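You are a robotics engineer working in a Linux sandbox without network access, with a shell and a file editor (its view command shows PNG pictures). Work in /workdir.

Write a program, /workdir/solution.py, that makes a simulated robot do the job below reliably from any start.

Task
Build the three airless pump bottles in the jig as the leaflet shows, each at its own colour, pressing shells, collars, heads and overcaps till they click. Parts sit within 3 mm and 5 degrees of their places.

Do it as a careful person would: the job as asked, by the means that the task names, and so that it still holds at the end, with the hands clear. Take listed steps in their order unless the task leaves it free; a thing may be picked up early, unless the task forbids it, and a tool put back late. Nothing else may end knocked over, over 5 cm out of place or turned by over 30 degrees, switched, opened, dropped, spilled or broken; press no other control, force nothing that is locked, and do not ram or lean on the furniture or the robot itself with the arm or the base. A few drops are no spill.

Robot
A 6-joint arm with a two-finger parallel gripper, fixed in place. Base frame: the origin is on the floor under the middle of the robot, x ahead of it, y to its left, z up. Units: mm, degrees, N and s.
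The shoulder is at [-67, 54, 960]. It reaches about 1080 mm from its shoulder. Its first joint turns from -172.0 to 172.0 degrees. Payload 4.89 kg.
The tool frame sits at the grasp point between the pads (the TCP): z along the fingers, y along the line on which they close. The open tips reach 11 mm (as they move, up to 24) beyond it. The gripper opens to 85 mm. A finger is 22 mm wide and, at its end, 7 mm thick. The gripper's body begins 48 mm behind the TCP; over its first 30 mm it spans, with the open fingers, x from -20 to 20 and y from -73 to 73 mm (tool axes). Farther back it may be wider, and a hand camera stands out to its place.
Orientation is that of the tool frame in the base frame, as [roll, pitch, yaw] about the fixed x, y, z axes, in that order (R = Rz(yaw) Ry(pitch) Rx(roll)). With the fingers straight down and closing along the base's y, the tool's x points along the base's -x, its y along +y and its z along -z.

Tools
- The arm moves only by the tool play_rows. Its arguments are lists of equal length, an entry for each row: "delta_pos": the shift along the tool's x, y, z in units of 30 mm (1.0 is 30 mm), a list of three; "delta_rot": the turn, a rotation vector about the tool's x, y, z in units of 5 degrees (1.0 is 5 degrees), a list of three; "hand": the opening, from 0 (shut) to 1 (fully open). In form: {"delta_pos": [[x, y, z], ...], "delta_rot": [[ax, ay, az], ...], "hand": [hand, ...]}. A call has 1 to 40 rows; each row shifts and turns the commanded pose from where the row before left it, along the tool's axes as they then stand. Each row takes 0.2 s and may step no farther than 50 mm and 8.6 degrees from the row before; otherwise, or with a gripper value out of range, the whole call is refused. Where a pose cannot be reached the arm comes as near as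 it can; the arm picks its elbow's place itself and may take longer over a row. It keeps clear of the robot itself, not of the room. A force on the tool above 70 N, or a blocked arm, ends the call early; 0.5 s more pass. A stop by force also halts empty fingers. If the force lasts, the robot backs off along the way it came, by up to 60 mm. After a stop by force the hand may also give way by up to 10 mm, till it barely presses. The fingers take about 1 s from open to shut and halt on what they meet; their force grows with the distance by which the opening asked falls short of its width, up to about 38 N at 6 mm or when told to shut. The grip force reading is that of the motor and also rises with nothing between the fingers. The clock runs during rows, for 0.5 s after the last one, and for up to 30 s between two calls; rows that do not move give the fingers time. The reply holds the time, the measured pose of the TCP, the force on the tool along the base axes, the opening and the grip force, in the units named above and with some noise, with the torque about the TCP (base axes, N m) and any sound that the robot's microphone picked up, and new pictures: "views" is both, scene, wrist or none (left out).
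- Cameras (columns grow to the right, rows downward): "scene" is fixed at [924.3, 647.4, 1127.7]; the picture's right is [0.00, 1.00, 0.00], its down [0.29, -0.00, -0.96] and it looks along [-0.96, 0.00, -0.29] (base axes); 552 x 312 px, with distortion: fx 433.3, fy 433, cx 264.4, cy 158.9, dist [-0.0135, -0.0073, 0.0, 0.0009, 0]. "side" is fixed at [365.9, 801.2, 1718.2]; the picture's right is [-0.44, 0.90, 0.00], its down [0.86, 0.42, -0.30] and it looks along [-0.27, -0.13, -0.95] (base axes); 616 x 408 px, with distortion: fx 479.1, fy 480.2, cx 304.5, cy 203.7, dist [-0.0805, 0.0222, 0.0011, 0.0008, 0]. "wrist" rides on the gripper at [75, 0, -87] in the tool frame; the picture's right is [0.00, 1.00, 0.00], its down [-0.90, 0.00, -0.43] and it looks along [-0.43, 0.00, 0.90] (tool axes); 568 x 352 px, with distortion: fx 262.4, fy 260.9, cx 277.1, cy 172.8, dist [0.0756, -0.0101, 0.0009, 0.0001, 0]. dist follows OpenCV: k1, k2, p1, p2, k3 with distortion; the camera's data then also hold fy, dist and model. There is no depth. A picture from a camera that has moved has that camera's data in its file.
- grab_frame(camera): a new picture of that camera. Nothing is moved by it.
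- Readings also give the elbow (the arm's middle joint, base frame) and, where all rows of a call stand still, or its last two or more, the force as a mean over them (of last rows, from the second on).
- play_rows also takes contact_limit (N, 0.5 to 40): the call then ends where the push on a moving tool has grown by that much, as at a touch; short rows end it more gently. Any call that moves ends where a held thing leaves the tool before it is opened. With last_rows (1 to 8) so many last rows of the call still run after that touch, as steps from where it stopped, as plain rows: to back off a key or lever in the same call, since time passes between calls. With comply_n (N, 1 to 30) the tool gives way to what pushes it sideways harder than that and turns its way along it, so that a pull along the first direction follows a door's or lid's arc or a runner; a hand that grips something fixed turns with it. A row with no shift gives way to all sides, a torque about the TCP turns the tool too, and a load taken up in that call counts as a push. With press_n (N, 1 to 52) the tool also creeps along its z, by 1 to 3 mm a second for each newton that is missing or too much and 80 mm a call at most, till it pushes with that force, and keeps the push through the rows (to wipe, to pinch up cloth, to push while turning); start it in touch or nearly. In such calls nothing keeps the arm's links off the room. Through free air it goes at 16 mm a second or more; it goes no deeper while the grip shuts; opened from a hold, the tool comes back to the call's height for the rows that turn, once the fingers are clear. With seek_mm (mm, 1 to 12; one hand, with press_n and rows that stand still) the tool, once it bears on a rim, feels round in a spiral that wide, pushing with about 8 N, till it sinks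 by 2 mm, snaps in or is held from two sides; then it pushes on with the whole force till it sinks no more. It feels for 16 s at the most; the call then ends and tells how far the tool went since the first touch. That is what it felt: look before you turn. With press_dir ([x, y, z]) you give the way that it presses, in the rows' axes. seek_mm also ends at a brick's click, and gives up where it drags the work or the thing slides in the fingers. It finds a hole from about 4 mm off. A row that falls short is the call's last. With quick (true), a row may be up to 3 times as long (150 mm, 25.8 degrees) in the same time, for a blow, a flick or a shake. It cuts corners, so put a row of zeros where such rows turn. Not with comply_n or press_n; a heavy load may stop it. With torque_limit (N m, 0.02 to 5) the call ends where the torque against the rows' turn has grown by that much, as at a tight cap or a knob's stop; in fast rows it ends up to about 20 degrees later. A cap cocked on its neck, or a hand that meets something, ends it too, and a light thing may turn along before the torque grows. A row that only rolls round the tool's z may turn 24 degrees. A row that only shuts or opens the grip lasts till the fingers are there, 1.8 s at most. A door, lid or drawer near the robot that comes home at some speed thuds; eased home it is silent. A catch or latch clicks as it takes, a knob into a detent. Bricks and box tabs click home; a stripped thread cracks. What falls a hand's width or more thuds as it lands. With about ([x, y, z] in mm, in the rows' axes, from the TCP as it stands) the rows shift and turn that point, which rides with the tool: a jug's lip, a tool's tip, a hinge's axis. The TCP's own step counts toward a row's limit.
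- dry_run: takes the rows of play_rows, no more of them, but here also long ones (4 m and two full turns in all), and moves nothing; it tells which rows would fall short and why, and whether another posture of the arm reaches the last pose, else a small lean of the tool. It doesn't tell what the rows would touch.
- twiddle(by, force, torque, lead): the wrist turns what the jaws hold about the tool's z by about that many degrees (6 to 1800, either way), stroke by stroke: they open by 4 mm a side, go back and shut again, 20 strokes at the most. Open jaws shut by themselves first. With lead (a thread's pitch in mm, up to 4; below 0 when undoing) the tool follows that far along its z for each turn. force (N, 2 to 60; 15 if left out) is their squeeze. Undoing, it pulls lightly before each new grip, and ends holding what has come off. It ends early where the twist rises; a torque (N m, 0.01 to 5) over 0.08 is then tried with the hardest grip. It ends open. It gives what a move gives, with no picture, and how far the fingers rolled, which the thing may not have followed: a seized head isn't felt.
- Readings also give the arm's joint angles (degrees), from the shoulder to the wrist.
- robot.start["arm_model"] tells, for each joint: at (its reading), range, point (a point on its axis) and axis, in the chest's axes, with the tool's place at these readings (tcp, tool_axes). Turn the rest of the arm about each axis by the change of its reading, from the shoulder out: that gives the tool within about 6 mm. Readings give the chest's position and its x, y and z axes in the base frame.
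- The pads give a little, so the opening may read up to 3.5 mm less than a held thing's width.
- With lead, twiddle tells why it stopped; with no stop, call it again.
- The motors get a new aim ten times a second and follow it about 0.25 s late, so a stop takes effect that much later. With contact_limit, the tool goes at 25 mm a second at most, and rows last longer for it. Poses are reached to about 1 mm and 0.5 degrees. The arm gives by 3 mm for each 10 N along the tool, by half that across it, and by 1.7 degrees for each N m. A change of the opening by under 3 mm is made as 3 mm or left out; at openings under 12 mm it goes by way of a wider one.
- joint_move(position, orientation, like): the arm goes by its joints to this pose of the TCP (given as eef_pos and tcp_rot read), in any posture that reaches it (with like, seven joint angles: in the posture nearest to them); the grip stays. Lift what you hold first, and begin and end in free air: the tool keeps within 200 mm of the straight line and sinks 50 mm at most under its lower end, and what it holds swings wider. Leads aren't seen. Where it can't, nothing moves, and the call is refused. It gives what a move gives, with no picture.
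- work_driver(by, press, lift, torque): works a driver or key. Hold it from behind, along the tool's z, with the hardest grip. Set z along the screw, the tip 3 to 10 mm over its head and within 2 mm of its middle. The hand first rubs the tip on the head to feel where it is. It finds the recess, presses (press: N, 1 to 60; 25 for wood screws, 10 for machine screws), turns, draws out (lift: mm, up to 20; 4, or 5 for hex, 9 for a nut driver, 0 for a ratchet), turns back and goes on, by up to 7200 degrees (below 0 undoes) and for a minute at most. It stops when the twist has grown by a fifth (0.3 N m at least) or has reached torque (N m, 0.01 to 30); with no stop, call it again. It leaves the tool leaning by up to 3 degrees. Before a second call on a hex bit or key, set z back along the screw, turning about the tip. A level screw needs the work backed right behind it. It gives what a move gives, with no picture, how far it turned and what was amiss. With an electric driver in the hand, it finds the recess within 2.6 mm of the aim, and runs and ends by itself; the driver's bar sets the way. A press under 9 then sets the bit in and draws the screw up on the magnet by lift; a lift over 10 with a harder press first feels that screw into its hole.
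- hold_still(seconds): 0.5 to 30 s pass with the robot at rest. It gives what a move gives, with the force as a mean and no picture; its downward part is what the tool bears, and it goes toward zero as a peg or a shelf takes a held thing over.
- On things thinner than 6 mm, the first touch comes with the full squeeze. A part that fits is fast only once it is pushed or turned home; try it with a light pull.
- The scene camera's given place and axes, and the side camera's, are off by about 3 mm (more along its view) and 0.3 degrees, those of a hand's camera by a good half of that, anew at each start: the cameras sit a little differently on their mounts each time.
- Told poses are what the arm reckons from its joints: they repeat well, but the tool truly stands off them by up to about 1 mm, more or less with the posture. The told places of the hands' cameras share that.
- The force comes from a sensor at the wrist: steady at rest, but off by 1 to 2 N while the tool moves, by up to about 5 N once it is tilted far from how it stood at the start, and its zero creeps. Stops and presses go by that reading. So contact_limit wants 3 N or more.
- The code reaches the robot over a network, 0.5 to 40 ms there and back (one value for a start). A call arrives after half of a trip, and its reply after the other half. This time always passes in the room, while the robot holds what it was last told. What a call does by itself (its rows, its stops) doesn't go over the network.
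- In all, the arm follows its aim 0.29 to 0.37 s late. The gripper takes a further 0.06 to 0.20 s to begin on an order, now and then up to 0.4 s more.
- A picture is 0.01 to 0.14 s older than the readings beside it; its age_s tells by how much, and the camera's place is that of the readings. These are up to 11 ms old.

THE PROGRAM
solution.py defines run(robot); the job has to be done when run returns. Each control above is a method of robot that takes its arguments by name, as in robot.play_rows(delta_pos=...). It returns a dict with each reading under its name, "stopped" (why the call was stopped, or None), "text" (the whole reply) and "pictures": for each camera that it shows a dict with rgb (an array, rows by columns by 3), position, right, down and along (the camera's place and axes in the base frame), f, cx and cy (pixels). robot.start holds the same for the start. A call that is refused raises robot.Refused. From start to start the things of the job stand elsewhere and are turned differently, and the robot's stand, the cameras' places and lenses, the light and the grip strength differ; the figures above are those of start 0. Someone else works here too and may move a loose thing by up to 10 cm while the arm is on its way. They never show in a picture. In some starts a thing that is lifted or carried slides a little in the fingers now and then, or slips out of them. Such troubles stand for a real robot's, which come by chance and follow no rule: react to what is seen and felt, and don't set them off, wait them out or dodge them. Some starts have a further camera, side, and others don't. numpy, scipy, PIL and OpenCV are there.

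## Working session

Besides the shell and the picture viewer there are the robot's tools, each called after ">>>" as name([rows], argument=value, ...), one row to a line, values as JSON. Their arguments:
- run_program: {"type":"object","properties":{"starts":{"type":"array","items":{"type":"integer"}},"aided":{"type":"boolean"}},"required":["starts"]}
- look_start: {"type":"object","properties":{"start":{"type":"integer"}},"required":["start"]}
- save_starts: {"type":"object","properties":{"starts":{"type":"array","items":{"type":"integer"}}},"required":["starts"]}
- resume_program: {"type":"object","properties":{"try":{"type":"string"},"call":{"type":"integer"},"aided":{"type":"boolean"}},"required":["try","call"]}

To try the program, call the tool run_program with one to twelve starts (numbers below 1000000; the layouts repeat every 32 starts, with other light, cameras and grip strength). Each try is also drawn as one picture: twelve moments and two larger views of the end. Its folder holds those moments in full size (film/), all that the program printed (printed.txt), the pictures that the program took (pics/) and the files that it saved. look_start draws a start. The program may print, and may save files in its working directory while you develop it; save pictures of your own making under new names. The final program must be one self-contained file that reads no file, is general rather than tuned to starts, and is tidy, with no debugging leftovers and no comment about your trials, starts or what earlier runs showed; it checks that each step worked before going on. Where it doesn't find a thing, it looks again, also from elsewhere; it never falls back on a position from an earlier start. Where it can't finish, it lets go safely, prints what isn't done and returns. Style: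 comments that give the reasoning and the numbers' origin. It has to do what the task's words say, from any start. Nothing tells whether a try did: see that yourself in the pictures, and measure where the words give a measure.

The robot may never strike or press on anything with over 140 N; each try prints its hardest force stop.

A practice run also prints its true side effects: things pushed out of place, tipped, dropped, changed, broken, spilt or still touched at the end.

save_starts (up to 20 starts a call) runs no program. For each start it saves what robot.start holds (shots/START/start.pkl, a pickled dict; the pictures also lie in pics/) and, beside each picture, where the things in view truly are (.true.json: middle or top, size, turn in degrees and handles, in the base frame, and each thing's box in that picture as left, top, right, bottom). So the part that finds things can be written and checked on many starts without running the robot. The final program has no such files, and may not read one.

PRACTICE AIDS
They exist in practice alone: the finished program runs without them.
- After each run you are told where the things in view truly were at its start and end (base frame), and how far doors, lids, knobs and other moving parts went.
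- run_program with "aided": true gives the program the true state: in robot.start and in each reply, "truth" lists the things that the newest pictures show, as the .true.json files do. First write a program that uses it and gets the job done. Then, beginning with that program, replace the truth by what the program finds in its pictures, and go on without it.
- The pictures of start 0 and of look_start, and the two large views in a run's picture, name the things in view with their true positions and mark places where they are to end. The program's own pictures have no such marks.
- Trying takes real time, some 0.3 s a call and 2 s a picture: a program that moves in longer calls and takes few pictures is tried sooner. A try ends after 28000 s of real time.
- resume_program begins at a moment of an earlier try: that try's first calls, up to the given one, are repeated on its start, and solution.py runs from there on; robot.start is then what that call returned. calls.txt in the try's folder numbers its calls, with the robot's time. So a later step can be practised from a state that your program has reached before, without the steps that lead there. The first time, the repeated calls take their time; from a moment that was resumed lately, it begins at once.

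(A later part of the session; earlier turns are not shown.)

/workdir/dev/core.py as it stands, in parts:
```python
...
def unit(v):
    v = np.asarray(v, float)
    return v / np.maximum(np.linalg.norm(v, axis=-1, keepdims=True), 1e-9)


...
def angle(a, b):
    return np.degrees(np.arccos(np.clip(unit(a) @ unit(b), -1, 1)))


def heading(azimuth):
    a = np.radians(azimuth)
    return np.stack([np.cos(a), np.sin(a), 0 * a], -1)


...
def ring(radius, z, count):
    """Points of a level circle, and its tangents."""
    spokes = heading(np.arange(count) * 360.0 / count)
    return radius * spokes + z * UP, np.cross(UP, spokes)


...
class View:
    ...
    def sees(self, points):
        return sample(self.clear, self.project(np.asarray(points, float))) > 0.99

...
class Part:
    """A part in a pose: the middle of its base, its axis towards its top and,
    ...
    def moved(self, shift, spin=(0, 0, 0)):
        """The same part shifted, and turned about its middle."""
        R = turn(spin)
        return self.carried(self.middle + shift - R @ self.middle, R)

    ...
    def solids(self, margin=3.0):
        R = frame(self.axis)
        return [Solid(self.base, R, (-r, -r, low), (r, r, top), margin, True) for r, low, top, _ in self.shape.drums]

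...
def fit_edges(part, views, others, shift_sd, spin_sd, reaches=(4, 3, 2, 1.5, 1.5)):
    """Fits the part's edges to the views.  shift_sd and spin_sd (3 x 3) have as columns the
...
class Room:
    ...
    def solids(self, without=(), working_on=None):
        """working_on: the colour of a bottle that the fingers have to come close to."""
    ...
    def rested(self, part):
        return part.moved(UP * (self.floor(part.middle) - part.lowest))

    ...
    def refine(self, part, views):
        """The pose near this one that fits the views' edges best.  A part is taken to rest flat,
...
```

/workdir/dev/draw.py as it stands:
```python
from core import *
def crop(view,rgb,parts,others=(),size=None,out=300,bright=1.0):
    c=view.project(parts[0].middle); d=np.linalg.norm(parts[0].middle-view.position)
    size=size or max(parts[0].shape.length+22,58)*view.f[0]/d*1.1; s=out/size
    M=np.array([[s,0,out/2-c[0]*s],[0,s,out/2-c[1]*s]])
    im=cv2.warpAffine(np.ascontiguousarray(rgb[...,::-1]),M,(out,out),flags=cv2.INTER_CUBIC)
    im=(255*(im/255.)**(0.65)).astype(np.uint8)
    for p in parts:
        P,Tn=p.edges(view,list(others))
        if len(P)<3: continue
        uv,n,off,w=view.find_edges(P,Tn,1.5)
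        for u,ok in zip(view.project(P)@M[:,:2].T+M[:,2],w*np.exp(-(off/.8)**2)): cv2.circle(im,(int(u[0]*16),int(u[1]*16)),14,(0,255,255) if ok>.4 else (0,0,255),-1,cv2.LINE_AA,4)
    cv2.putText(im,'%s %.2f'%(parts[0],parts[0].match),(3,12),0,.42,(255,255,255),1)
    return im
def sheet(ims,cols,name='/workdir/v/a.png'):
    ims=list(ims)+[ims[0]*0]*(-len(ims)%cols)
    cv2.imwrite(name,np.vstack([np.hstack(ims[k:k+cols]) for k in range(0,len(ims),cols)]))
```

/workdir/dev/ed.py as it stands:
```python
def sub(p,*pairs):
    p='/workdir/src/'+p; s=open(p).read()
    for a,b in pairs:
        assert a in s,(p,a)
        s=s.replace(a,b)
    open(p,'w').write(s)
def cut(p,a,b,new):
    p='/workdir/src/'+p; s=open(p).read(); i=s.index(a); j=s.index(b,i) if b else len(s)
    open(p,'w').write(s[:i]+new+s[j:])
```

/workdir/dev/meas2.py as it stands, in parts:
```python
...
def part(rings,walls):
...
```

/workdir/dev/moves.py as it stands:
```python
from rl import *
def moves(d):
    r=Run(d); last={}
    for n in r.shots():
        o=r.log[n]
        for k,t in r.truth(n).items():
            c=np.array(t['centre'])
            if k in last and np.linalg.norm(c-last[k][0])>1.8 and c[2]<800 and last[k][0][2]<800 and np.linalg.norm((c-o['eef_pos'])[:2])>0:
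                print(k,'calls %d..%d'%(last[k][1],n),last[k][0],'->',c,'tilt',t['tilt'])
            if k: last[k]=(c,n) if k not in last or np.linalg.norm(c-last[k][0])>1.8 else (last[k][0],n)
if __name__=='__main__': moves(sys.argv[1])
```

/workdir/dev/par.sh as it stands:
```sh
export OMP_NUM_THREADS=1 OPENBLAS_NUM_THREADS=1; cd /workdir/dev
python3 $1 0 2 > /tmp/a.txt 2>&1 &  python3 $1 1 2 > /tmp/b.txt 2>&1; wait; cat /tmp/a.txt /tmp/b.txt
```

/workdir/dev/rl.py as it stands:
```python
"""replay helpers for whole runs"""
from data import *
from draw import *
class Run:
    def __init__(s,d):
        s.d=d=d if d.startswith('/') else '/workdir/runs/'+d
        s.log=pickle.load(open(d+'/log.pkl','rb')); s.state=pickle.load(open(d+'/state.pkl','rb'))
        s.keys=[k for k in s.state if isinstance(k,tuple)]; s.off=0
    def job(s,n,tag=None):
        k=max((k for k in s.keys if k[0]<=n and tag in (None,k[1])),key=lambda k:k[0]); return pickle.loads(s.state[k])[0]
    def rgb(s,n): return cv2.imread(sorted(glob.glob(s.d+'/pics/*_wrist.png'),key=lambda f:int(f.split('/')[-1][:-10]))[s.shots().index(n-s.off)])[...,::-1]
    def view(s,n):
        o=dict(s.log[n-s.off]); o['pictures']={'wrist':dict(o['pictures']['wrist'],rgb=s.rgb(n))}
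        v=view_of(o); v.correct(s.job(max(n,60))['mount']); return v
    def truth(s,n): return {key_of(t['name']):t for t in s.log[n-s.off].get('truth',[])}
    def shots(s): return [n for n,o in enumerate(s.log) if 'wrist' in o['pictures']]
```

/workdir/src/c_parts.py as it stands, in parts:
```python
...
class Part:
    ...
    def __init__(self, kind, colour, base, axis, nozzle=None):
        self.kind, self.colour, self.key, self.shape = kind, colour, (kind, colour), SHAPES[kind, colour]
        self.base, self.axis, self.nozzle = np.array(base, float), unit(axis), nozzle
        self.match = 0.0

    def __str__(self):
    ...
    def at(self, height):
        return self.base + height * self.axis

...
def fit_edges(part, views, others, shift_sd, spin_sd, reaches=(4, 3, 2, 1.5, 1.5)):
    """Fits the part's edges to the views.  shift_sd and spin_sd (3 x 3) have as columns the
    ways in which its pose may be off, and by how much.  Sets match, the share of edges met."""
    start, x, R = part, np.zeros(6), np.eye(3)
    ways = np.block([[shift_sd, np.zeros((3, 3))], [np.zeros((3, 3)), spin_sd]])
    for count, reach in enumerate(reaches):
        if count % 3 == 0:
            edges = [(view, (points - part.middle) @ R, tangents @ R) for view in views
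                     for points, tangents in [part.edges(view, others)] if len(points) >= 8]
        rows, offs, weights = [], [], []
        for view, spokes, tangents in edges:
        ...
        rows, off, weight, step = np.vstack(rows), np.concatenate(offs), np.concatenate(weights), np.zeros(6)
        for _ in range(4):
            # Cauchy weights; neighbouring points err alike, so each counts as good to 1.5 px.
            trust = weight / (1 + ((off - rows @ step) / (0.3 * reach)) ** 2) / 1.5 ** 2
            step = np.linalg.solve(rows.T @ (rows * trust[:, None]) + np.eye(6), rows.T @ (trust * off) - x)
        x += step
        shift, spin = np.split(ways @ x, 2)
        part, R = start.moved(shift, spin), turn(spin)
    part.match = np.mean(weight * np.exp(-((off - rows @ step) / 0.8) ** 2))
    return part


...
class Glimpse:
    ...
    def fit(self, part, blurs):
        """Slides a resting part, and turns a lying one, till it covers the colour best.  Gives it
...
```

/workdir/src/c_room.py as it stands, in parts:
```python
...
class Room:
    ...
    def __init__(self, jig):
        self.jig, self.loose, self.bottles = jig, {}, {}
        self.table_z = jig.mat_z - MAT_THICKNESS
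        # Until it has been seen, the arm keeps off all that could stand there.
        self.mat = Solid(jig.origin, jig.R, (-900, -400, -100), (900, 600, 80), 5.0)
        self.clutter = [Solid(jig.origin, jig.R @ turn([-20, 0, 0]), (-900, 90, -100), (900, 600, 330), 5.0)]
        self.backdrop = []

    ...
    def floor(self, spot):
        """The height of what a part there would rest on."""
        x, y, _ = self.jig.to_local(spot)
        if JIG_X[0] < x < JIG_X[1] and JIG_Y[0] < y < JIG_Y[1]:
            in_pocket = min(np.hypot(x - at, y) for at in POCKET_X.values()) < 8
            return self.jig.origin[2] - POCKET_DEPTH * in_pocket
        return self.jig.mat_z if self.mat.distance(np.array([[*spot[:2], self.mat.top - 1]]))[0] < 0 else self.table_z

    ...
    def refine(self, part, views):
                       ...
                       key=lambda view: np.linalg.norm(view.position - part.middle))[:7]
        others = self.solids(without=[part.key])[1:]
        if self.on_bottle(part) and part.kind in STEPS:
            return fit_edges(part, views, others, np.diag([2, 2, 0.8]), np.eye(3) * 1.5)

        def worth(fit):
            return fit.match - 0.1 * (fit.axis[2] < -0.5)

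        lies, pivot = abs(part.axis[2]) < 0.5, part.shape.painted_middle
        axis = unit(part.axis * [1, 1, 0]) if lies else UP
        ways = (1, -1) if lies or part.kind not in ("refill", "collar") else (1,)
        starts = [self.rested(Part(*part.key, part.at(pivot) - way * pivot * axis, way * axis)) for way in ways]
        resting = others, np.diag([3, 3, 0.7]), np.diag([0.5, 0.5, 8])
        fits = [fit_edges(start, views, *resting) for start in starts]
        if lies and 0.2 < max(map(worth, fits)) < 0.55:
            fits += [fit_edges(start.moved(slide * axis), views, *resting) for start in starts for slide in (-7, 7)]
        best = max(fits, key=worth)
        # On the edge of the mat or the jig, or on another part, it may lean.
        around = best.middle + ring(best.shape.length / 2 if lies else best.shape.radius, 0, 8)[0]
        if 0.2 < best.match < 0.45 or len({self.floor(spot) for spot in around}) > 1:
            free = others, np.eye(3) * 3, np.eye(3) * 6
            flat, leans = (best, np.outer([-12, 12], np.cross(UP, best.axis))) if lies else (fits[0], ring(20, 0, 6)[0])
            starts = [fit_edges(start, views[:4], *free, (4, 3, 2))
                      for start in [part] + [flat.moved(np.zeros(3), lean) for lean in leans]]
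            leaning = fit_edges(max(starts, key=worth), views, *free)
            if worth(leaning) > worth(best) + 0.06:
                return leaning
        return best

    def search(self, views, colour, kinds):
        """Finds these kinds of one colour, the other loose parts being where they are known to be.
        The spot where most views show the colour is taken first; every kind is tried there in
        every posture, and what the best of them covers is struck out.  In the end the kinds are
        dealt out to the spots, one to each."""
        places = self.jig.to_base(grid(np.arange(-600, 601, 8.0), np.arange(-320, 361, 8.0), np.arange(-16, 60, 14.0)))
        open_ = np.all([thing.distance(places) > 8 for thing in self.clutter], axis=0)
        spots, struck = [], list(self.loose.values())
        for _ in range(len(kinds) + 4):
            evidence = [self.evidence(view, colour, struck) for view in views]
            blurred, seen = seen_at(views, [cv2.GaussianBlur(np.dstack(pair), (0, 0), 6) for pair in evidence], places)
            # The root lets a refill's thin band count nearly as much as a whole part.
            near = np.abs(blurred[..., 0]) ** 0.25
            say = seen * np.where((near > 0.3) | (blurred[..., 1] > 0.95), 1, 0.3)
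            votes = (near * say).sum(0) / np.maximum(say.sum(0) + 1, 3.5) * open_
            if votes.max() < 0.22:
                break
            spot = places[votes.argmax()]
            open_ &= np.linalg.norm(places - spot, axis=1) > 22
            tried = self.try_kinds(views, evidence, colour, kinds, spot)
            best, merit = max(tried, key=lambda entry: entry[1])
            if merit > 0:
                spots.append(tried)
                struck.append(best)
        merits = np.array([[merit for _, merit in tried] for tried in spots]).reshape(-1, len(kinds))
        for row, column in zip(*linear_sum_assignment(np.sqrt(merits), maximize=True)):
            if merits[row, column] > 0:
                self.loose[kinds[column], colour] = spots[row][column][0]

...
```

View /workdir/v/a.png

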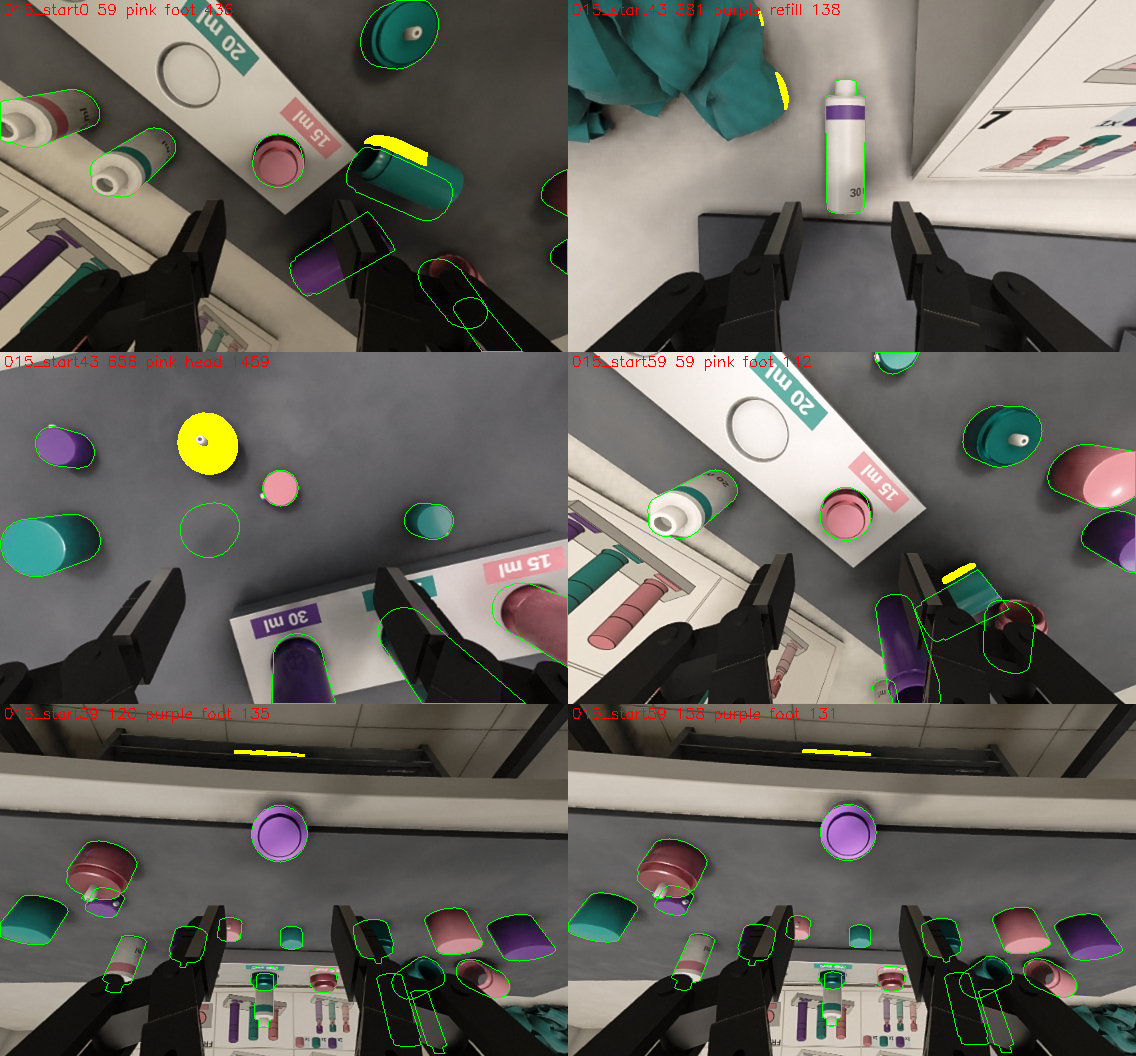

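```bash
cd /workdir/dev; for s in 43 57 59; do echo $s; python3 moves.py 015_start$s; done; python3 -c "
from rl import *
for d in ('015_start0','015_start59'):
  r=Run(d)
  for n in r.shots()[:24]:
    T=r.truth(n); print(n,r.log[n]['time'],r.log[n]['eef_pos'],[ (T[k]['centre'],T[k]['yaw']) for k in (('shell','pink'),('shell','teal')) if k in T]) if n>18 else 0
"; cd ..; cut -c1-170 runs/015_start57/trace.txt | grep -v "gripped\|push" | head -50
```

```text
43
('collar', 'purple') calls 643..656 [ 644. -519.  767.] -> [ 590. -502.  767.] tilt 0
57
('collar', 'pink') calls 76..82 [669. 518. 767.] -> [195. 722. 797.] tilt 0
('collar', 'pink') calls 82..96 [195. 722. 797.] -> [195. 721. 767.] tilt 0
('collar', 'teal') calls 98..104 [467. 574. 767.] -> [455. 582. 796.] tilt 0
('collar', 'teal') calls 104..120 [455. 582. 796.] -> [454. 582. 767.] tilt 0
('collar', 'purple') calls 122..128 [669. 594. 767.] -> [675. 581. 797.] tilt 0
('collar', 'purple') calls 128..143 [675. 581. 797.] -> [675. 582. 767.] tilt 0
('collar', 'purple') calls 145..151 [675. 582. 767.] -> [675. 581. 797.] tilt 0
('collar', 'purple') calls 151..167 [675. 581. 797.] -> [676. 581. 767.] tilt 0
('collar', 'purple') calls 169..179 [676. 581. 767.] -> [675. 582. 798.] tilt 0
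('collar', 'purple') calls 179..195 [675. 582. 798.] -> [675. 582. 767.] tilt 0
('collar', 'purple') calls 197..207 [675. 582. 767.] -> [675. 582. 798.] tilt 0
('collar', 'purple') calls 207..223 [675. 582. 798.] -> [674. 582. 767.] tilt 0
('collar', 'purple') calls 225..235 [674. 582. 767.] -> [675. 581. 799.] tilt 0
('collar', 'purple') calls 235..251 [675. 581. 799.] -> [674. 581. 767.] tilt 0
59
('shell', 'pink') calls 26..34 [-140.  616.  766.] -> [-138.  606.  766.] tilt 90
('shell', 'teal') calls 26..34 [-108.  664.  766.] -> [-100.  671.  766.] tilt 90
('collar', 'pink') calls 709..720 [268. 757. 767.] -> [193. 773. 767.] tilt 0
20 41.5 [340.6, 797.0, 991.7] [([-150.0, 604.0, 766.0], 99.0), ([-39.0, 673.0, 766.0], 132.0)]
22 44.8 [177.9, 634.9, 991.5] [([-150.0, 604.0, 766.0], 99.0), ([-39.0, 673.0, 766.0], 132.0)]
24 48.1 [14.9, 473.0, 991.8] [([-150.0, 604.0, 766.0], 99.0), ([-39.0, 673.0, 766.0], 132.0)]
26 52.8 [-83.9, 724.5, 974.4] [([-150.0, 604.0, 766.0], 99.0), ([-39.0, 673.0, 766.0], 132.0)]
34 90.8 [96.1, 660.6, 842.5] [([-144.0, 597.0, 766.0], -52.0), ([-29.0, 668.0, 766.0], -25.0)]
36 97.1 [141.2, 660.0, 844.8] [([-144.0, 597.0, 766.0], -52.0), ([-29.0, 668.0, 766.0], -25.0)]
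46 110.8 [-18.3, 760.3, 839.8] [([-144.0, 597.0, 766.0], -52.0), ([-29.0, 668.0, 766.0], -25.0)]
59 124.8 [-19.3, 760.9, 859.1] [([-144.0, 597.0, 766.0], -52.0), ([-29.0, 668.0, 766.0], -25.0)]
62 130.2 [-202.0, 519.5, 970.7] [([-144.0, 597.0, 766.0], -52.0), ([-29.0, 668.0, 766.0], -25.0)]
64 133.2 [-101.7, 620.4, 952.5] [([-144.0, 597.0, 766.0], -52.0), ([-29.0, 668.0, 766.0], -25.0)]
66 136.2 [25.1, 748.1, 952.8] [([-144.0, 597.0, 766.0], -52.0), ([-29.0, 668.0, 766.0], -25.0)]
68 139.3 [152.1, 875.1, 952.5] [([-144.0, 597.0, 766.0], -52.0), ([-29.0, 668.0, 766.0], -25.0)]
70 144.4 [315.8, 814.8, 991.0] [([-144.0, 597.0, 766.0], -52.0), ([-29.0, 668.0, 766.0], -25.0)]
72 147.7 [153.0, 652.1, 991.6] [([-144.0, 597.0, 766.0], -52.0), ([-29.0, 668.0, 766.0], -25.0)]
20 39.6 [339.8, 798.0, 991.2] [([-140.0, 616.0, 766.0], -76.0), ([-108.0, 664.0, 766.0], 44.0)]
22 42.8 [178.5, 634.9, 991.0] [([-140.0, 616.0, 766.0], -76.0), ([-108.0, 664.0, 766.0], 44.0)]
24 45.9 [16.0, 472.0, 991.1] [([-140.0, 616.0, 766.0], -76.0), ([-108.0, 664.0, 766.0], 44.0)]
26 50.4 [-83.3, 723.2, 973.5] [([-140.0, 616.0, 766.0], -76.0), ([-108.0, 664.0, 766.0], 44.0)]
34 87.0 [96.6, 660.0, 841.6] [([-138.0, 606.0, 766.0], -80.0), ([-100.0, 671.0, 766.0], 39.0)]
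36 93.1 [141.4, 660.8, 844.4] [([-138.0, 606.0, 766.0], -80.0), ([-100.0, 671.0, 766.0], 39.0)]
46 106.2 [-18.8, 760.8, 838.4] [([-138.0, 606.0, 766.0], -80.0), ([-100.0, 671.0, 766.0], 39.0)]
59 118.8 [-19.3, 761.3, 857.8] [([-138.0, 606.0, 766.0], -80.0), ([-100.0, 671.0, 766.0], 39.0)]
62 124.0 [-202.4, 518.9, 970.9] [([-138.0, 606.0, 766.0], -80.0), ([-100.0, 671.0, 766.0], 39.0)]
64 126.7 [-101.7, 620.2, 952.6] [([-138.0, 606.0, 766.0], -80.0), ([-100.0, 671.0, 766.0], 39.0)]
66 129.7 [25.2, 747.6, 952.7] [([-138.0, 606.0, 766.0], -80.0), ([-100.0, 671.0, 766.0], 39.0)]
68 132.6 [152.2, 874.7, 952.3] [([-138.0, 606.0, 766.0], -80.0), ([-100.0, 671.0, 766.0], 39.0)]
70 137.5 [315.4, 814.7, 991.2] [([-138.0, 606.0, 766.0], -80.0), ([-100.0, 671.0, 766.0], 39.0)]
72 140.6 [153.6, 651.6, 990.8] [([-138.0, 606.0, 766.0], -80.0), ([-100.0, 671.0, 766.0], 39.0)]
  32   80.2 felt 768.2 seen 768.7
  32   80.2 table [556.  701.  768.2] -0.1 [ 0.6  0.5 -4.8 -0.2  0.2  0.1] 18 match [0.46, 0.47, 0.48]
  32   80.2 == advance foot ['pink', 'teal', 'purple']
  34   89.3   confirm pink foot m 0.96 moved [0.1 0.2 2.8] tilt 180 stray 0 err [ 0.9 -0.7  0. ] dtilt 180.0 
  34   89.3 == advance foot ['teal', 'purple', 'pink']
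  36   95.7   confirm teal foot m 0.94 moved [ 0.3 -0.1  3.2] tilt 180 stray 0 err [ 1.1 -1.2 -0. ] dtilt 180.0 
  36   95.7 == advance foot ['purple', 'pink', 'teal']
  38  102.6   confirm purple foot m 0.62 moved [ 0.4 -0.2 -0.8] tilt 21 stray 0 err [ 1.2  0.  -0.9] dtilt -0.8 
  38  102.6   grip lean 8 cost 0.2/0.6 open 52 [-2.2  0.  31. ]
  40  109.8   confirm purple foot m 0.64 moved [-0.2  0.1  1.9] tilt 23 stray 0 err [1. 0. 1.] dtilt 1.3 
  49  124.5   held shift [0.1 0.  0.4] turn 0.4 m 0.58 err [ 1.5 -1.   1. ] dtilt -1.4
  62  138.2   confirm purple foot m 0.58 moved [0.4 0.2 0.1] tilt 0 stray 0 err [ 1.2 -0.1  0.4] dtilt 0.2 
  62  138.2   press purple foot
  72  149.9 == advance foot ['pink', 'teal']
  74  183.7   confirm pink collar m 0.53 moved [0.1 0.3 2.1] tilt 8 stray 0 err [ 1.3 -1.   2.2] dtilt 8.0 
  74  183.7   grip lean 0 cost 0.1/0.1 open 52 [ 0.   0.  27.1]
  76  189.3   confirm pink collar m 0.50 moved [ 0.2 -0.3 -2.1] tilt 0 stray 0 err [ 1.1 -1.   0.1] dtilt 0.0 
  82  202.2   held shift [-0.1  0.1 -0.1] turn 0.6 m 0.45 err [ 0.8 -0.3  0.1] dtilt 0.5
  94  215.6 == advance foot ['pink', 'teal']
  96  249.8   confirm teal collar m 0.57 moved [ 0.5 -0.   0.3] tilt 0 stray 0 err [ 1.4 -0.8  0.3] dtilt 0.0 
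  96  249.8   grip lean 0 cost 0.0/0.0 open 52 [ 0.   0.  27.1]
  98  255.1   confirm teal collar m 0.57 moved [-0.1  0.1  0.3] tilt 0 stray 0 err [ 1.3 -0.7  0.7] dtilt 0.1 
 104  264.6   held shift [0.2 0.5 0.3] turn 0.1 m 0.46 err [ 0.8 -1.2  0.9] dtilt 0.1
 118  280.1 == advance foot ['pink', 'teal']
 120  313.9   confirm purple collar m 0.52 moved [ 0.1 -0.1  0.3] tilt 0 stray 0 err [ 0.9 -1.   0.3] dtilt 0.0 
 120  313.9   grip lean 0 cost 0.0/0.0 open 52 [ 0.   0.  27.1]
 122  319.2   confirm purple collar m 0.56 moved [ 0.1 -0.2 -0.1] tilt 0 stray 0 err [ 1.  -1.2  0.2] dtilt 0.1 
 128  329.8   held shift [ 0.3  0.6 -0.1] turn 0.2 m 0.51 err [ 0.8 -0.6  0.5] dtilt 0.1
 141  344.2 == advance foot ['pink', 'teal']
 143  377.6   confirm purple collar m 0.53 moved [-0.2 -0.   0.1] tilt 0 stray 0 err [ 0.8 -1.4  0.4] dtilt 0.0 
 143  377.6   grip lean 0 cost 0.0/0.0 open 52 [ 0.   0.  27.1]
 145  382.7   confirm purple collar m 0.52 moved [ 0.2  0.4 -0.1] tilt 0 stray 0 err [ 1.  -1.   0.3] dtilt 0.1 
 151  392.9   held shift [-0.   0.2  0.2] turn 0.3 m 0.47 err [ 1.1 -0.8  0.4] dtilt 0.3
 165  408.2 == advance foot ['pink', 'teal']
 167  441.7   confirm purple collar m 0.54 moved [ 0.  -0.1  0.2] tilt 0 stray 0 err [ 0.6 -1.1  0.5] dtilt 0.0 
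 167  441.7   grip lean 0 cost 0.0/0.0 open 52 [ 0.   0.  27.1]
 169  447.1   confirm purple collar m 0.54 moved [-0.1 -0.1 -0.2] tilt 0 stray 0 err [ 0.5 -1.3  0.3] dtilt 0.0 
 179  460.4   held shift [-0.1  0.2  0. ] turn 0.3 m 0.47 err [ 0.9 -1.7 -0.3] dtilt 0.3
 193  475.4 == advance foot ['pink', 'teal']
 195  509.0   confirm purple collar m 0.51 moved [-0.  -0.   0.1] tilt 0 stray 0 err [ 1.  -1.2  0.4] dtilt 0.0 
 195  509.0   grip lean 0 cost 0.0/0.0 open 52 [ 0.   0.  27.1]
 197  514.1   confirm purple collar m 0.52 moved [ 0.2  0.2 -0. ] tilt 0 stray 0 err [ 1.2 -1.   0.4] dtilt 0.1 
 207  528.2   held shift [0.3 0.3 0.2] turn 0.2 m 0.46 err [ 0.9 -1.6  0.1] dtilt 0.3
 221  543.7 == advance foot ['pink', 'teal']
 223  577.2   confirm purple collar m 0.50 moved [-0.1 -0.1 -0. ] tilt 0 stray 0 err [ 1.1 -1.   0.3] dtilt 0.0 
 223  577.2   grip lean 0 cost 0.0/0.0 open 52 [ 0.   0.  27.1]
 225  582.4   confirm purple collar m 0.52 moved [ 0.2  0.2 -0.1] tilt 0 stray 0 err [ 1.3 -0.8  0.2] dtilt 0.1 
 235  596.0   held shift [ 0.3  0.2 -0. ] turn 0.4 m 0.45 err [ 0.8 -0.7 -0.2] dtilt 0.5
 249  611.2 == advance shell ['purple']
 251  616.9 TROUBLE the purple shell is not where it was
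```

```bash
cd /workdir; cut -c1-200 runs/015_start59/trace.txt | sed -n '/^ 1[0-9][0-9] /p;/^ 2[0-6][0-9] /p;/^ 5[0-5][0-9] /p;/^ 7[01][0-9] /p' | grep -v "gripped"
```

```text
 100  199.5     push 5.3:0 3.6:4 -1.8:-0 [0.5 0.3]
 105  205.0   confirm teal foot m 0.58 moved [ 0.3 -0.1  0.2] tilt 1 stray 0 err [ 0.3 -0.6 -0.5] dtilt 0.7 
 105  205.0   press teal foot
 114  214.1     push 8.6:0 5.0:1 4.9:8 4.8:13 4.8:17 [-0.7 -4.9]
 116  216.5 == advance foot ['purple', 'pink']
 118  223.3   confirm purple foot m 0.70 moved [-1.6 -0.1  2.5] tilt 25 stray 0 err [-0.4 -0.6 -0.1] dtilt -0.5 
 118  223.3   grip lean 0 cost 0.5/0.1 open 52 [ 0.   0.  31.1]
 120  231.1 TROUBLE something has moved near the purple foot
 139  266.2 survey 18 [('pink shell', 0.67), ('teal shell', 0.67), ('purple foot', 0.68)]
 139  266.2 == advance foot ['pink', 'purple']
 141  282.6   confirm pink foot m 0.77 moved [ 0.4  0.1 -0. ] tilt 0 stray 0 err [ 0.2 -0.5 -0.9] dtilt 0.4 
 141  282.6   press pink foot
 152  293.9     push 7.5:-0 5.0:1 4.9:8 4.8:15 4.8:18 [-0.7 -5.7]
 154  296.4 == advance foot ['purple']
 156  303.4   confirm purple foot m 0.70 moved [ 0.1 -0.2  1.2] tilt 26 stray 0 err [ 0.  -0.5  0.8] dtilt 0.7 
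 156  303.4   grip lean 0 cost 0.5/0.1 open 52 [ 0.   0.  31.1]
 158  310.9 TROUBLE something has moved near the purple foot
 178  347.0 survey 18 [('pink shell', 0.7), ('teal shell', 0.69), ('purple foot', 0.69)]
 178  347.0 == advance foot ['purple']
 180  365.3   confirm purple foot m 0.74 moved [-0.2 -0.1  1.6] tilt 26 stray 0 err [-0.3 -0.5  1.1] dtilt 0.5 
 180  365.3   grip lean 0 cost 0.5/0.1 open 52 [ 0.   0.  31.1]
 182  373.0 TROUBLE something has moved near the purple foot
 201  408.1 survey 18 [('pink shell', 0.73), ('teal shell', 0.64), ('purple foot', 0.42)]
 201  408.1 == advance foot ['purple']
 203  426.0   confirm purple foot m 0.51 moved [-0.1 -0.7 -2.1] tilt 9 stray 0 err [ 0.7 -1.6 -5.1] dtilt -15.6 
 203  426.0   grip lean 0 cost 0.3/0.1 open 52 [ 0.   0.  31.1]
 205  432.7   confirm purple foot m 0.50 moved [-1.1  0.1  3.6] tilt 16 stray 12 err [-0.2 -1.6 -1.6] dtilt -8.7 
 215  446.1   held shift [-2.7  0.5  1.7] turn 11.1 m 0.61 err [-0.   0.7 -2.9] dtilt -0.9
 215  446.1 TROUBLE the purple foot has slid too far in the fingers
 225  458.1     push 17.8:-0 13.4:1 9.4:0 5.8:3 5.6:13 [-0.4 -3. ]
 247  495.1 survey 18 [('pink shell', 0.71), ('teal shell', 0.64)]
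 247  495.1 == advance foot ['purple']
 249  512.1   confirm purple foot m 0.72 moved [-0.2  0.3 -0.1] tilt 0 stray 0 err [-0.  -0.4 -0.5] dtilt 0.0 
 249  512.1   grip lean 0 cost 0.0/0.1 open 52 [ 0.   0.  31.1]
 251  517.9   confirm purple foot m 0.71 moved [ 0.  -0.1 -0. ] tilt 0 stray 0 err [-0.  -0.5 -0.5] dtilt 0.0 
 261  532.4   held shift [0.2 0.3 0. ] turn 0.2 m 0.63 err [-0.6 -0.7 -0.2] dtilt 0.3
 269  539.8     push 4.3:-0 0.4:0 -1.8:0 [-0.6 -0.1]
 505  824.8     push 33.6:0 31.2:3 30.9:8 28.4:7 25.0:9 20.3:9 14.8:9 10.3:9 6.0:8 4.4:14 4.3:19 [-1.  -0.7]
 507  827.2 == advance refill ['purple']
 509  832.7   confirm purple refill m 0.52 moved [ 0.4  0.5 -0.1] tilt 0 stray 0 err [-0.2 -0.1 -0.7] dtilt 0.0 
 509  832.7   grip lean 8 cost 0.1/0.1 open 43 [-8.8  0.  78.3]
 511  836.8   confirm purple refill m 0.56 moved [ 0.  0. -0.] tilt 0 stray 0 err [-0.2 -0.  -0.7] dtilt 0.1 
 521  851.0   held shift [-0.2  0.3 -0.1] turn 0.1 m 0.59 err [ 0.2 -0.2 -0.7] dtilt 0.2
 521  851.0   bottle shift [0.3 1.1 0. ] off pocket [-0.6  0.5  0. ] m 0.63
 533  861.6     push 50.8:0 46.6:1 46.4:7 46.2:12 46.1:14 43.9:14 39.8:14 38.1:18 [ 0.5 -0.2]
 538  867.1   confirm purple refill m 0.66 moved [ 0.3 -1.4  0.1] tilt 1 stray 0 err [ 0.4 -0.5 -0.4] dtilt -0.2 
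 538  867.1   press purple refill
 538  867.1 TROUBLE no clear way
 557  901.8 survey 18 []
 557  901.8 == advance refill ['purple']
 559  913.8   confirm purple refill m 0.44 moved [0.3 0.3 0. ] tilt 1 stray 0 err [ 0.3 -0.6  0.3] dtilt -0.2 
 559  913.8   press purple refill
 559  913.8 TROUBLE no clear way
 705 1228.8 survey 18 []
 705 1228.8 == advance collar ['pink', 'teal']
 707 1241.0   confirm pink collar m 0.73 moved [ 0.1  0.  -0.1] tilt 0 stray 41 err [-0.3 -0.4 -0.7] dtilt 0.0 
 707 1241.0   grip lean 0 cost 0.0/0.0 open 52 [ 0.   0.  27.1]
 709 1245.2   confirm pink collar m 0.73 moved [ 0.1 -0.2 -0. ] tilt 0 stray 0 err [-0.2 -0.6 -0.7] dtilt 0.0 
 717 1256.5 TROUBLE the fingers missed the pink collar
```

```bash
cd /workdir/dev; cat > t_x.py <<'E'
from rl import *
r=Run('015_start57'); ims=[]; big=[]
for n,key in ((34,('foot','pink')),(74,('collar','pink')),(251,('shell','purple')),(272,('shell','purple'))):
    j=r.job(n,'confirm'); room=j['room']; v=r.view(n); p=room.loose[key]
    q=room.refine(p,[v]); t=r.truth(n)[key]
    u=fit_edges(room.rested(Part(*key,np.array(t['centre']),UP)),[v],room.solids([key])[1:],np.diag([3,3,.7]),np.diag([.5,.5,8]))
    print(p,p.base,p.axis,p.match,q.base,q.axis,q.match,u.base,u.match,t['centre'],t['tilt'])
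    ims+=[crop(v,r.rgb(n),[q],out=284),crop(v,r.rgb(n),[u],out=284)]
    big.append(r.rgb(n)[...,::-1])
cv2.imwrite('/workdir/v/a.png',np.vstack([np.hstack(ims[:4]),np.hstack(ims[4:]),np.hstack([big[0],big[2]])]))
print(r.log[34]['pictures'])
E
python3 t_x.py
```

```text
pink foot [534.9 538.1 748.2] [0. 0. 1.] 0.6123339047272726 [534.9 538.3 770. ] [ 0. -0. -1.] 0.9619770877224834 [534.9 538.3 748.9] 0.7716929668699604 [534.0, 539.0, 759.0] 0
pink collar [669.8 517.  748.1] [-0. -0.  1.] 0.6589578752591849 [668.1 518.3 750.4] [ 0.1 -0.1  1. ] 0.5259981974184104 [670.  517.4 748.2] 0.44223454665253936 [669.0, 518.0, 767.0] 0
purple shell [365.9 745.7 747.9] [-0. -0.  1.] 0.4600198346270262 [364.9 746.2 748.2] [-0.  0.  1.] 0.33207358084025385 [365.  746.3 748.2] 0.33353803706142165 [365.0, 746.0, 790.0] 0
purple shell [366.2 745.5 748.2] [-0.  0.  1.] 0.4622624445151305 [365.9 745.4 748.1] [-0.  0.  1.] 0.3089126782671585 [365.1 746.1 748.1] 0.3226734036308172 [365.0, 746.0, 790.0] 0
{'wrist': {'position': array([535.5, 538.4, 948.4]), 'right': array([-0.5, -0.9,  0. ]), 'down': array([-0.9,  0.5,  0.1]), 'along': array([-0.1,  0.1, -1. ]), 'f': 262.4, 'cx': 277.1, 'cy': 172.8, 'fy': 260.9, 'dist': array([ 0.1, -0. ,  0. ,  0. ,  0. ]), 'model': 'radial', 'age_s': 0.027}}
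```

View /workdir/v/a.png

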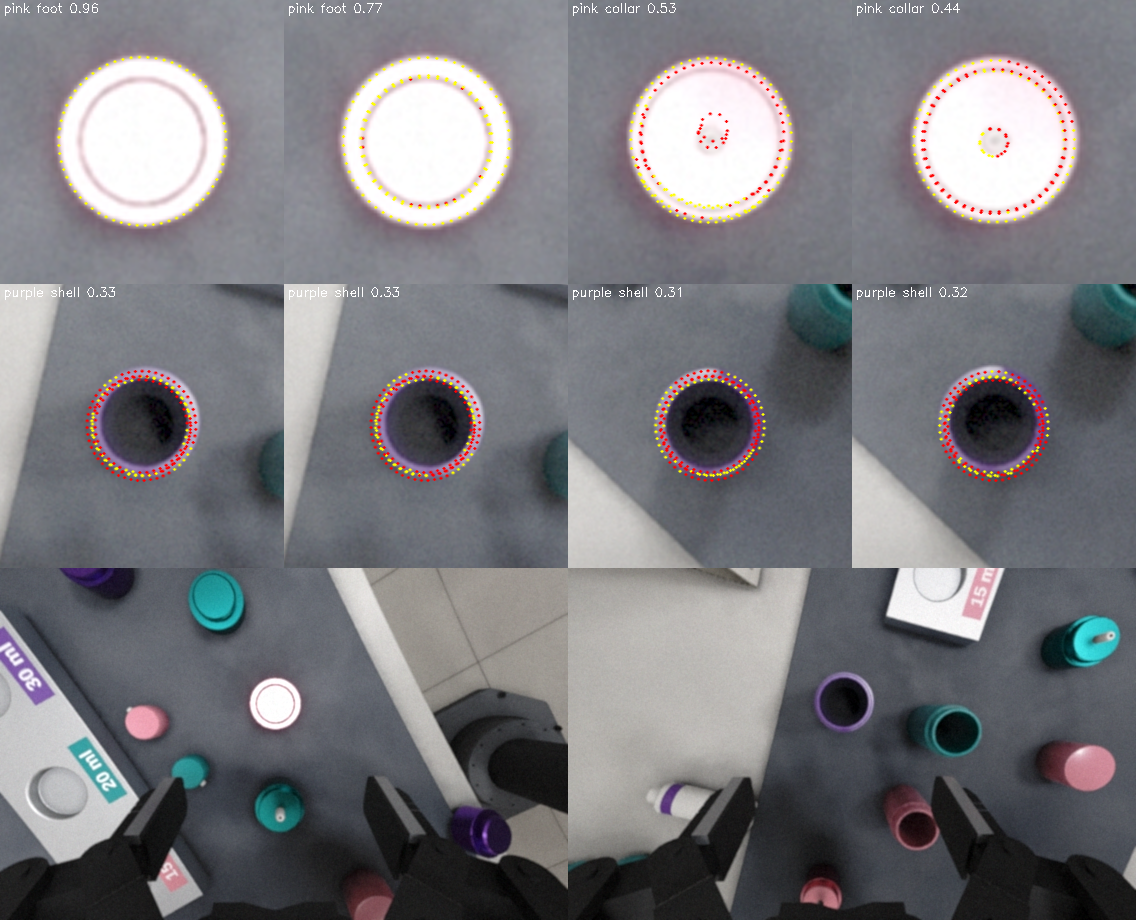

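```bash
cd /workdir/dev; cat > t_x.py <<'E'
from rl import *
import sys
rng=np.random.default_rng(0); good=[];bad=[]
for d in ('015_start0','015_start43','015_start57','015_start59')[int(sys.argv[1])::2]:
    r=Run(d); room=r.job(33,'advance')['room']; shots=r.shots()
    views=[r.view(n) for n in shots if 0<n<=26]
    g=[];b=[]
    for key,p in list(room.loose.items()):
        for v in views:
            dist=np.linalg.norm(v.position-p.middle); inc=angle(v.position-p.middle,UP)
            if dist<330 and 12<inc<45 and v.sees(np.array([p.base,p.top])).all():
                g.append((round(room.refine(p,[v]).match,2),str(p)))
                q=room.refine(p.moved(heading(rng.uniform(0,360))*rng.uniform(6,30)),[v])
                if np.linalg.norm(q.middle-p.middle)>3: b.append((round(q.match,2),str(p),round(np.linalg.norm(q.middle-p.middle))))
    print(d,len(g),[(float(a),s) for a,s in sorted(g)[:4]],np.median([a for a,_ in g])); print('  bad',len(b),[(float(a),s,e) for a,s,e in sorted(b)[-6:]],np.median([x[0] for x in b]))
E
time bash par.sh t_x.py
```

```text
015_start0 36 [(0.57, 'pink refill'), (0.62, 'purple shell'), (0.64, 'pink shell'), (0.65, 'teal collar')] 0.755
  bad 33 [(0.18, 'pink foot', 5), (0.19, 'teal shell', 17), (0.25, 'purple shell', 19), (0.48, 'teal refill', 9), (0.49, 'purple foot', 4), (0.52, 'teal shell', 9)] 0.07
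015_start57 31 [(0.45, 'purple shell'), (0.5, 'purple shell'), (0.5, 'teal shell'), (0.55, 'pink head')] 0.66
  bad 30 [(0.16, 'purple collar', 11), (0.16, 'teal head', 23), (0.18, 'pink refill', 28), (0.19, 'teal head', 5), (0.2, 'pink head', 24), (0.49, 'teal head', 5)] 0.07500000000000001
Traceback (most recent call last):
  File "/workdir/dev/t_x.py", line 5, in <module>
    r=Run(d); room=r.job(33,'advance')['room']; shots=r.shots()
                   ~~~~~^^^^^^^^^^^^^^
  File "/workdir/dev/rl.py", line 10, in job
    k=max((k for k in s.keys if k[0]<=n and tag in (None,k[1])),key=lambda k:k[0]); return pickle.loads(s.state[k])[0]
ValueError: max() iterable argument is empty
real	0m2.999s
user	0m3.044s
sys	0m0.305s
```

```bash
cd /workdir/dev; cat > e1.py <<'E'
from ed import *
sub('c_parts.py',
("        self.match = 0.0\n","        self.match = self.support = 0.0\n"),
("Sets match, the share of edges met.\"\"\"","Sets match, the share of edges met, and\n    support, their number beyond the third that a wrong pose meets too.\"\"\""),
("    part.match = np.mean(weight * np.exp(-((off - rows @ step) / 0.8) ** 2))\n",
 "    met = weight * np.exp(-((off - rows @ step) / 0.8) ** 2)\n    part.match, part.support = met.mean(), np.sum(met - 1 / 3)\n"))
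cut('c_room.py',"        def worth(fit):","    def search(",'''        lies, pivot = abs(part.axis[2]) < 0.5, part.shape.painted_middle
        axis = unit(part.axis * [1, 1, 0]) if lies else UP
        # A refill cannot stand on its neck, and a collar on its stem only leaning.
        ways = (1, -1) if lies or (part.key in self.tumbled and part.kind not in ("refill", "collar")) else (1,)
        starts = [self.rested(Part(*part.key, part.at(pivot) - way * pivot * axis, way * axis)) for way in ways]
        resting = others, np.diag([3, 3, 0.7]), np.diag([0.5, 0.5, 8])
        fits = [fit_edges(start, views, *resting) for start in starts]
        if lies and 0.2 < max(fit.match for fit in fits) < 0.55:
            fits += [fit_edges(start.moved(slide * axis), views, *resting) for start in starts for slide in (-7, 7)]
        best = max(fits, key=lambda fit: fit.support if fit.support > 0 else fit.match - 1)
        # On the edge of the mat or the jig, or on another part, it may lean.
        around = best.middle + ring(best.shape.length / 2 if lies else best.shape.radius, 0, 8)[0]
        if 0.2 < best.match < 0.45 or len({self.floor(spot) for spot in around}) > 1:
            free = others, np.eye(3) * 3, np.eye(3) * 6
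            leans = np.outer([-12, 12], np.cross(UP, best.axis)) if lies else ring(20, 0, 6)[0]
            starts = [fit_edges(start, views[:4], *free, (4, 3, 2))
                      for start in [part] + [self.rested(best.moved(np.zeros(3), lean)) for lean in leans]]
            leaning = fit_edges(max(starts, key=lambda fit: fit.match), views, *free)
            if leaning.match > best.match + 0.06:
                return leaning
        return best

''')
sub('c_room.py',
("        self.jig, self.loose, self.bottles = jig, {}, {}\n","        self.jig, self.loose, self.bottles = jig, {}, {}\n        self.tumbled = set()        # parts that have fallen, and so may be upside down\n"))
E
python3 e1.py; grep -n "held" ../src/d_arm.py; grep -h "slipped\|left the tool" ../runs/01[45]*/trace.txt
```

```text
109:        self.held = None            # the part in the fingers, in the tool frame
133:            if self.held and self.width < self.held.shape.radius:
134:                self.held, stopped = None, "the %s slipped out" % self.held
 213  361.7       ! stopped in row 5: the held thing left the tool; the commanded pose is now the measured one
 213  361.7 TROUBLE stopped: stopped in row 5: the held thing left the tool; the commanded pose is now the measured one
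 286  460.2       ! stopped in row 2: the held thing left the tool; the commanded pose is now the measured one
 286  460.2 TROUBLE stopped in row 2: the held thing left the tool; the commanded pose is now the measured one
```

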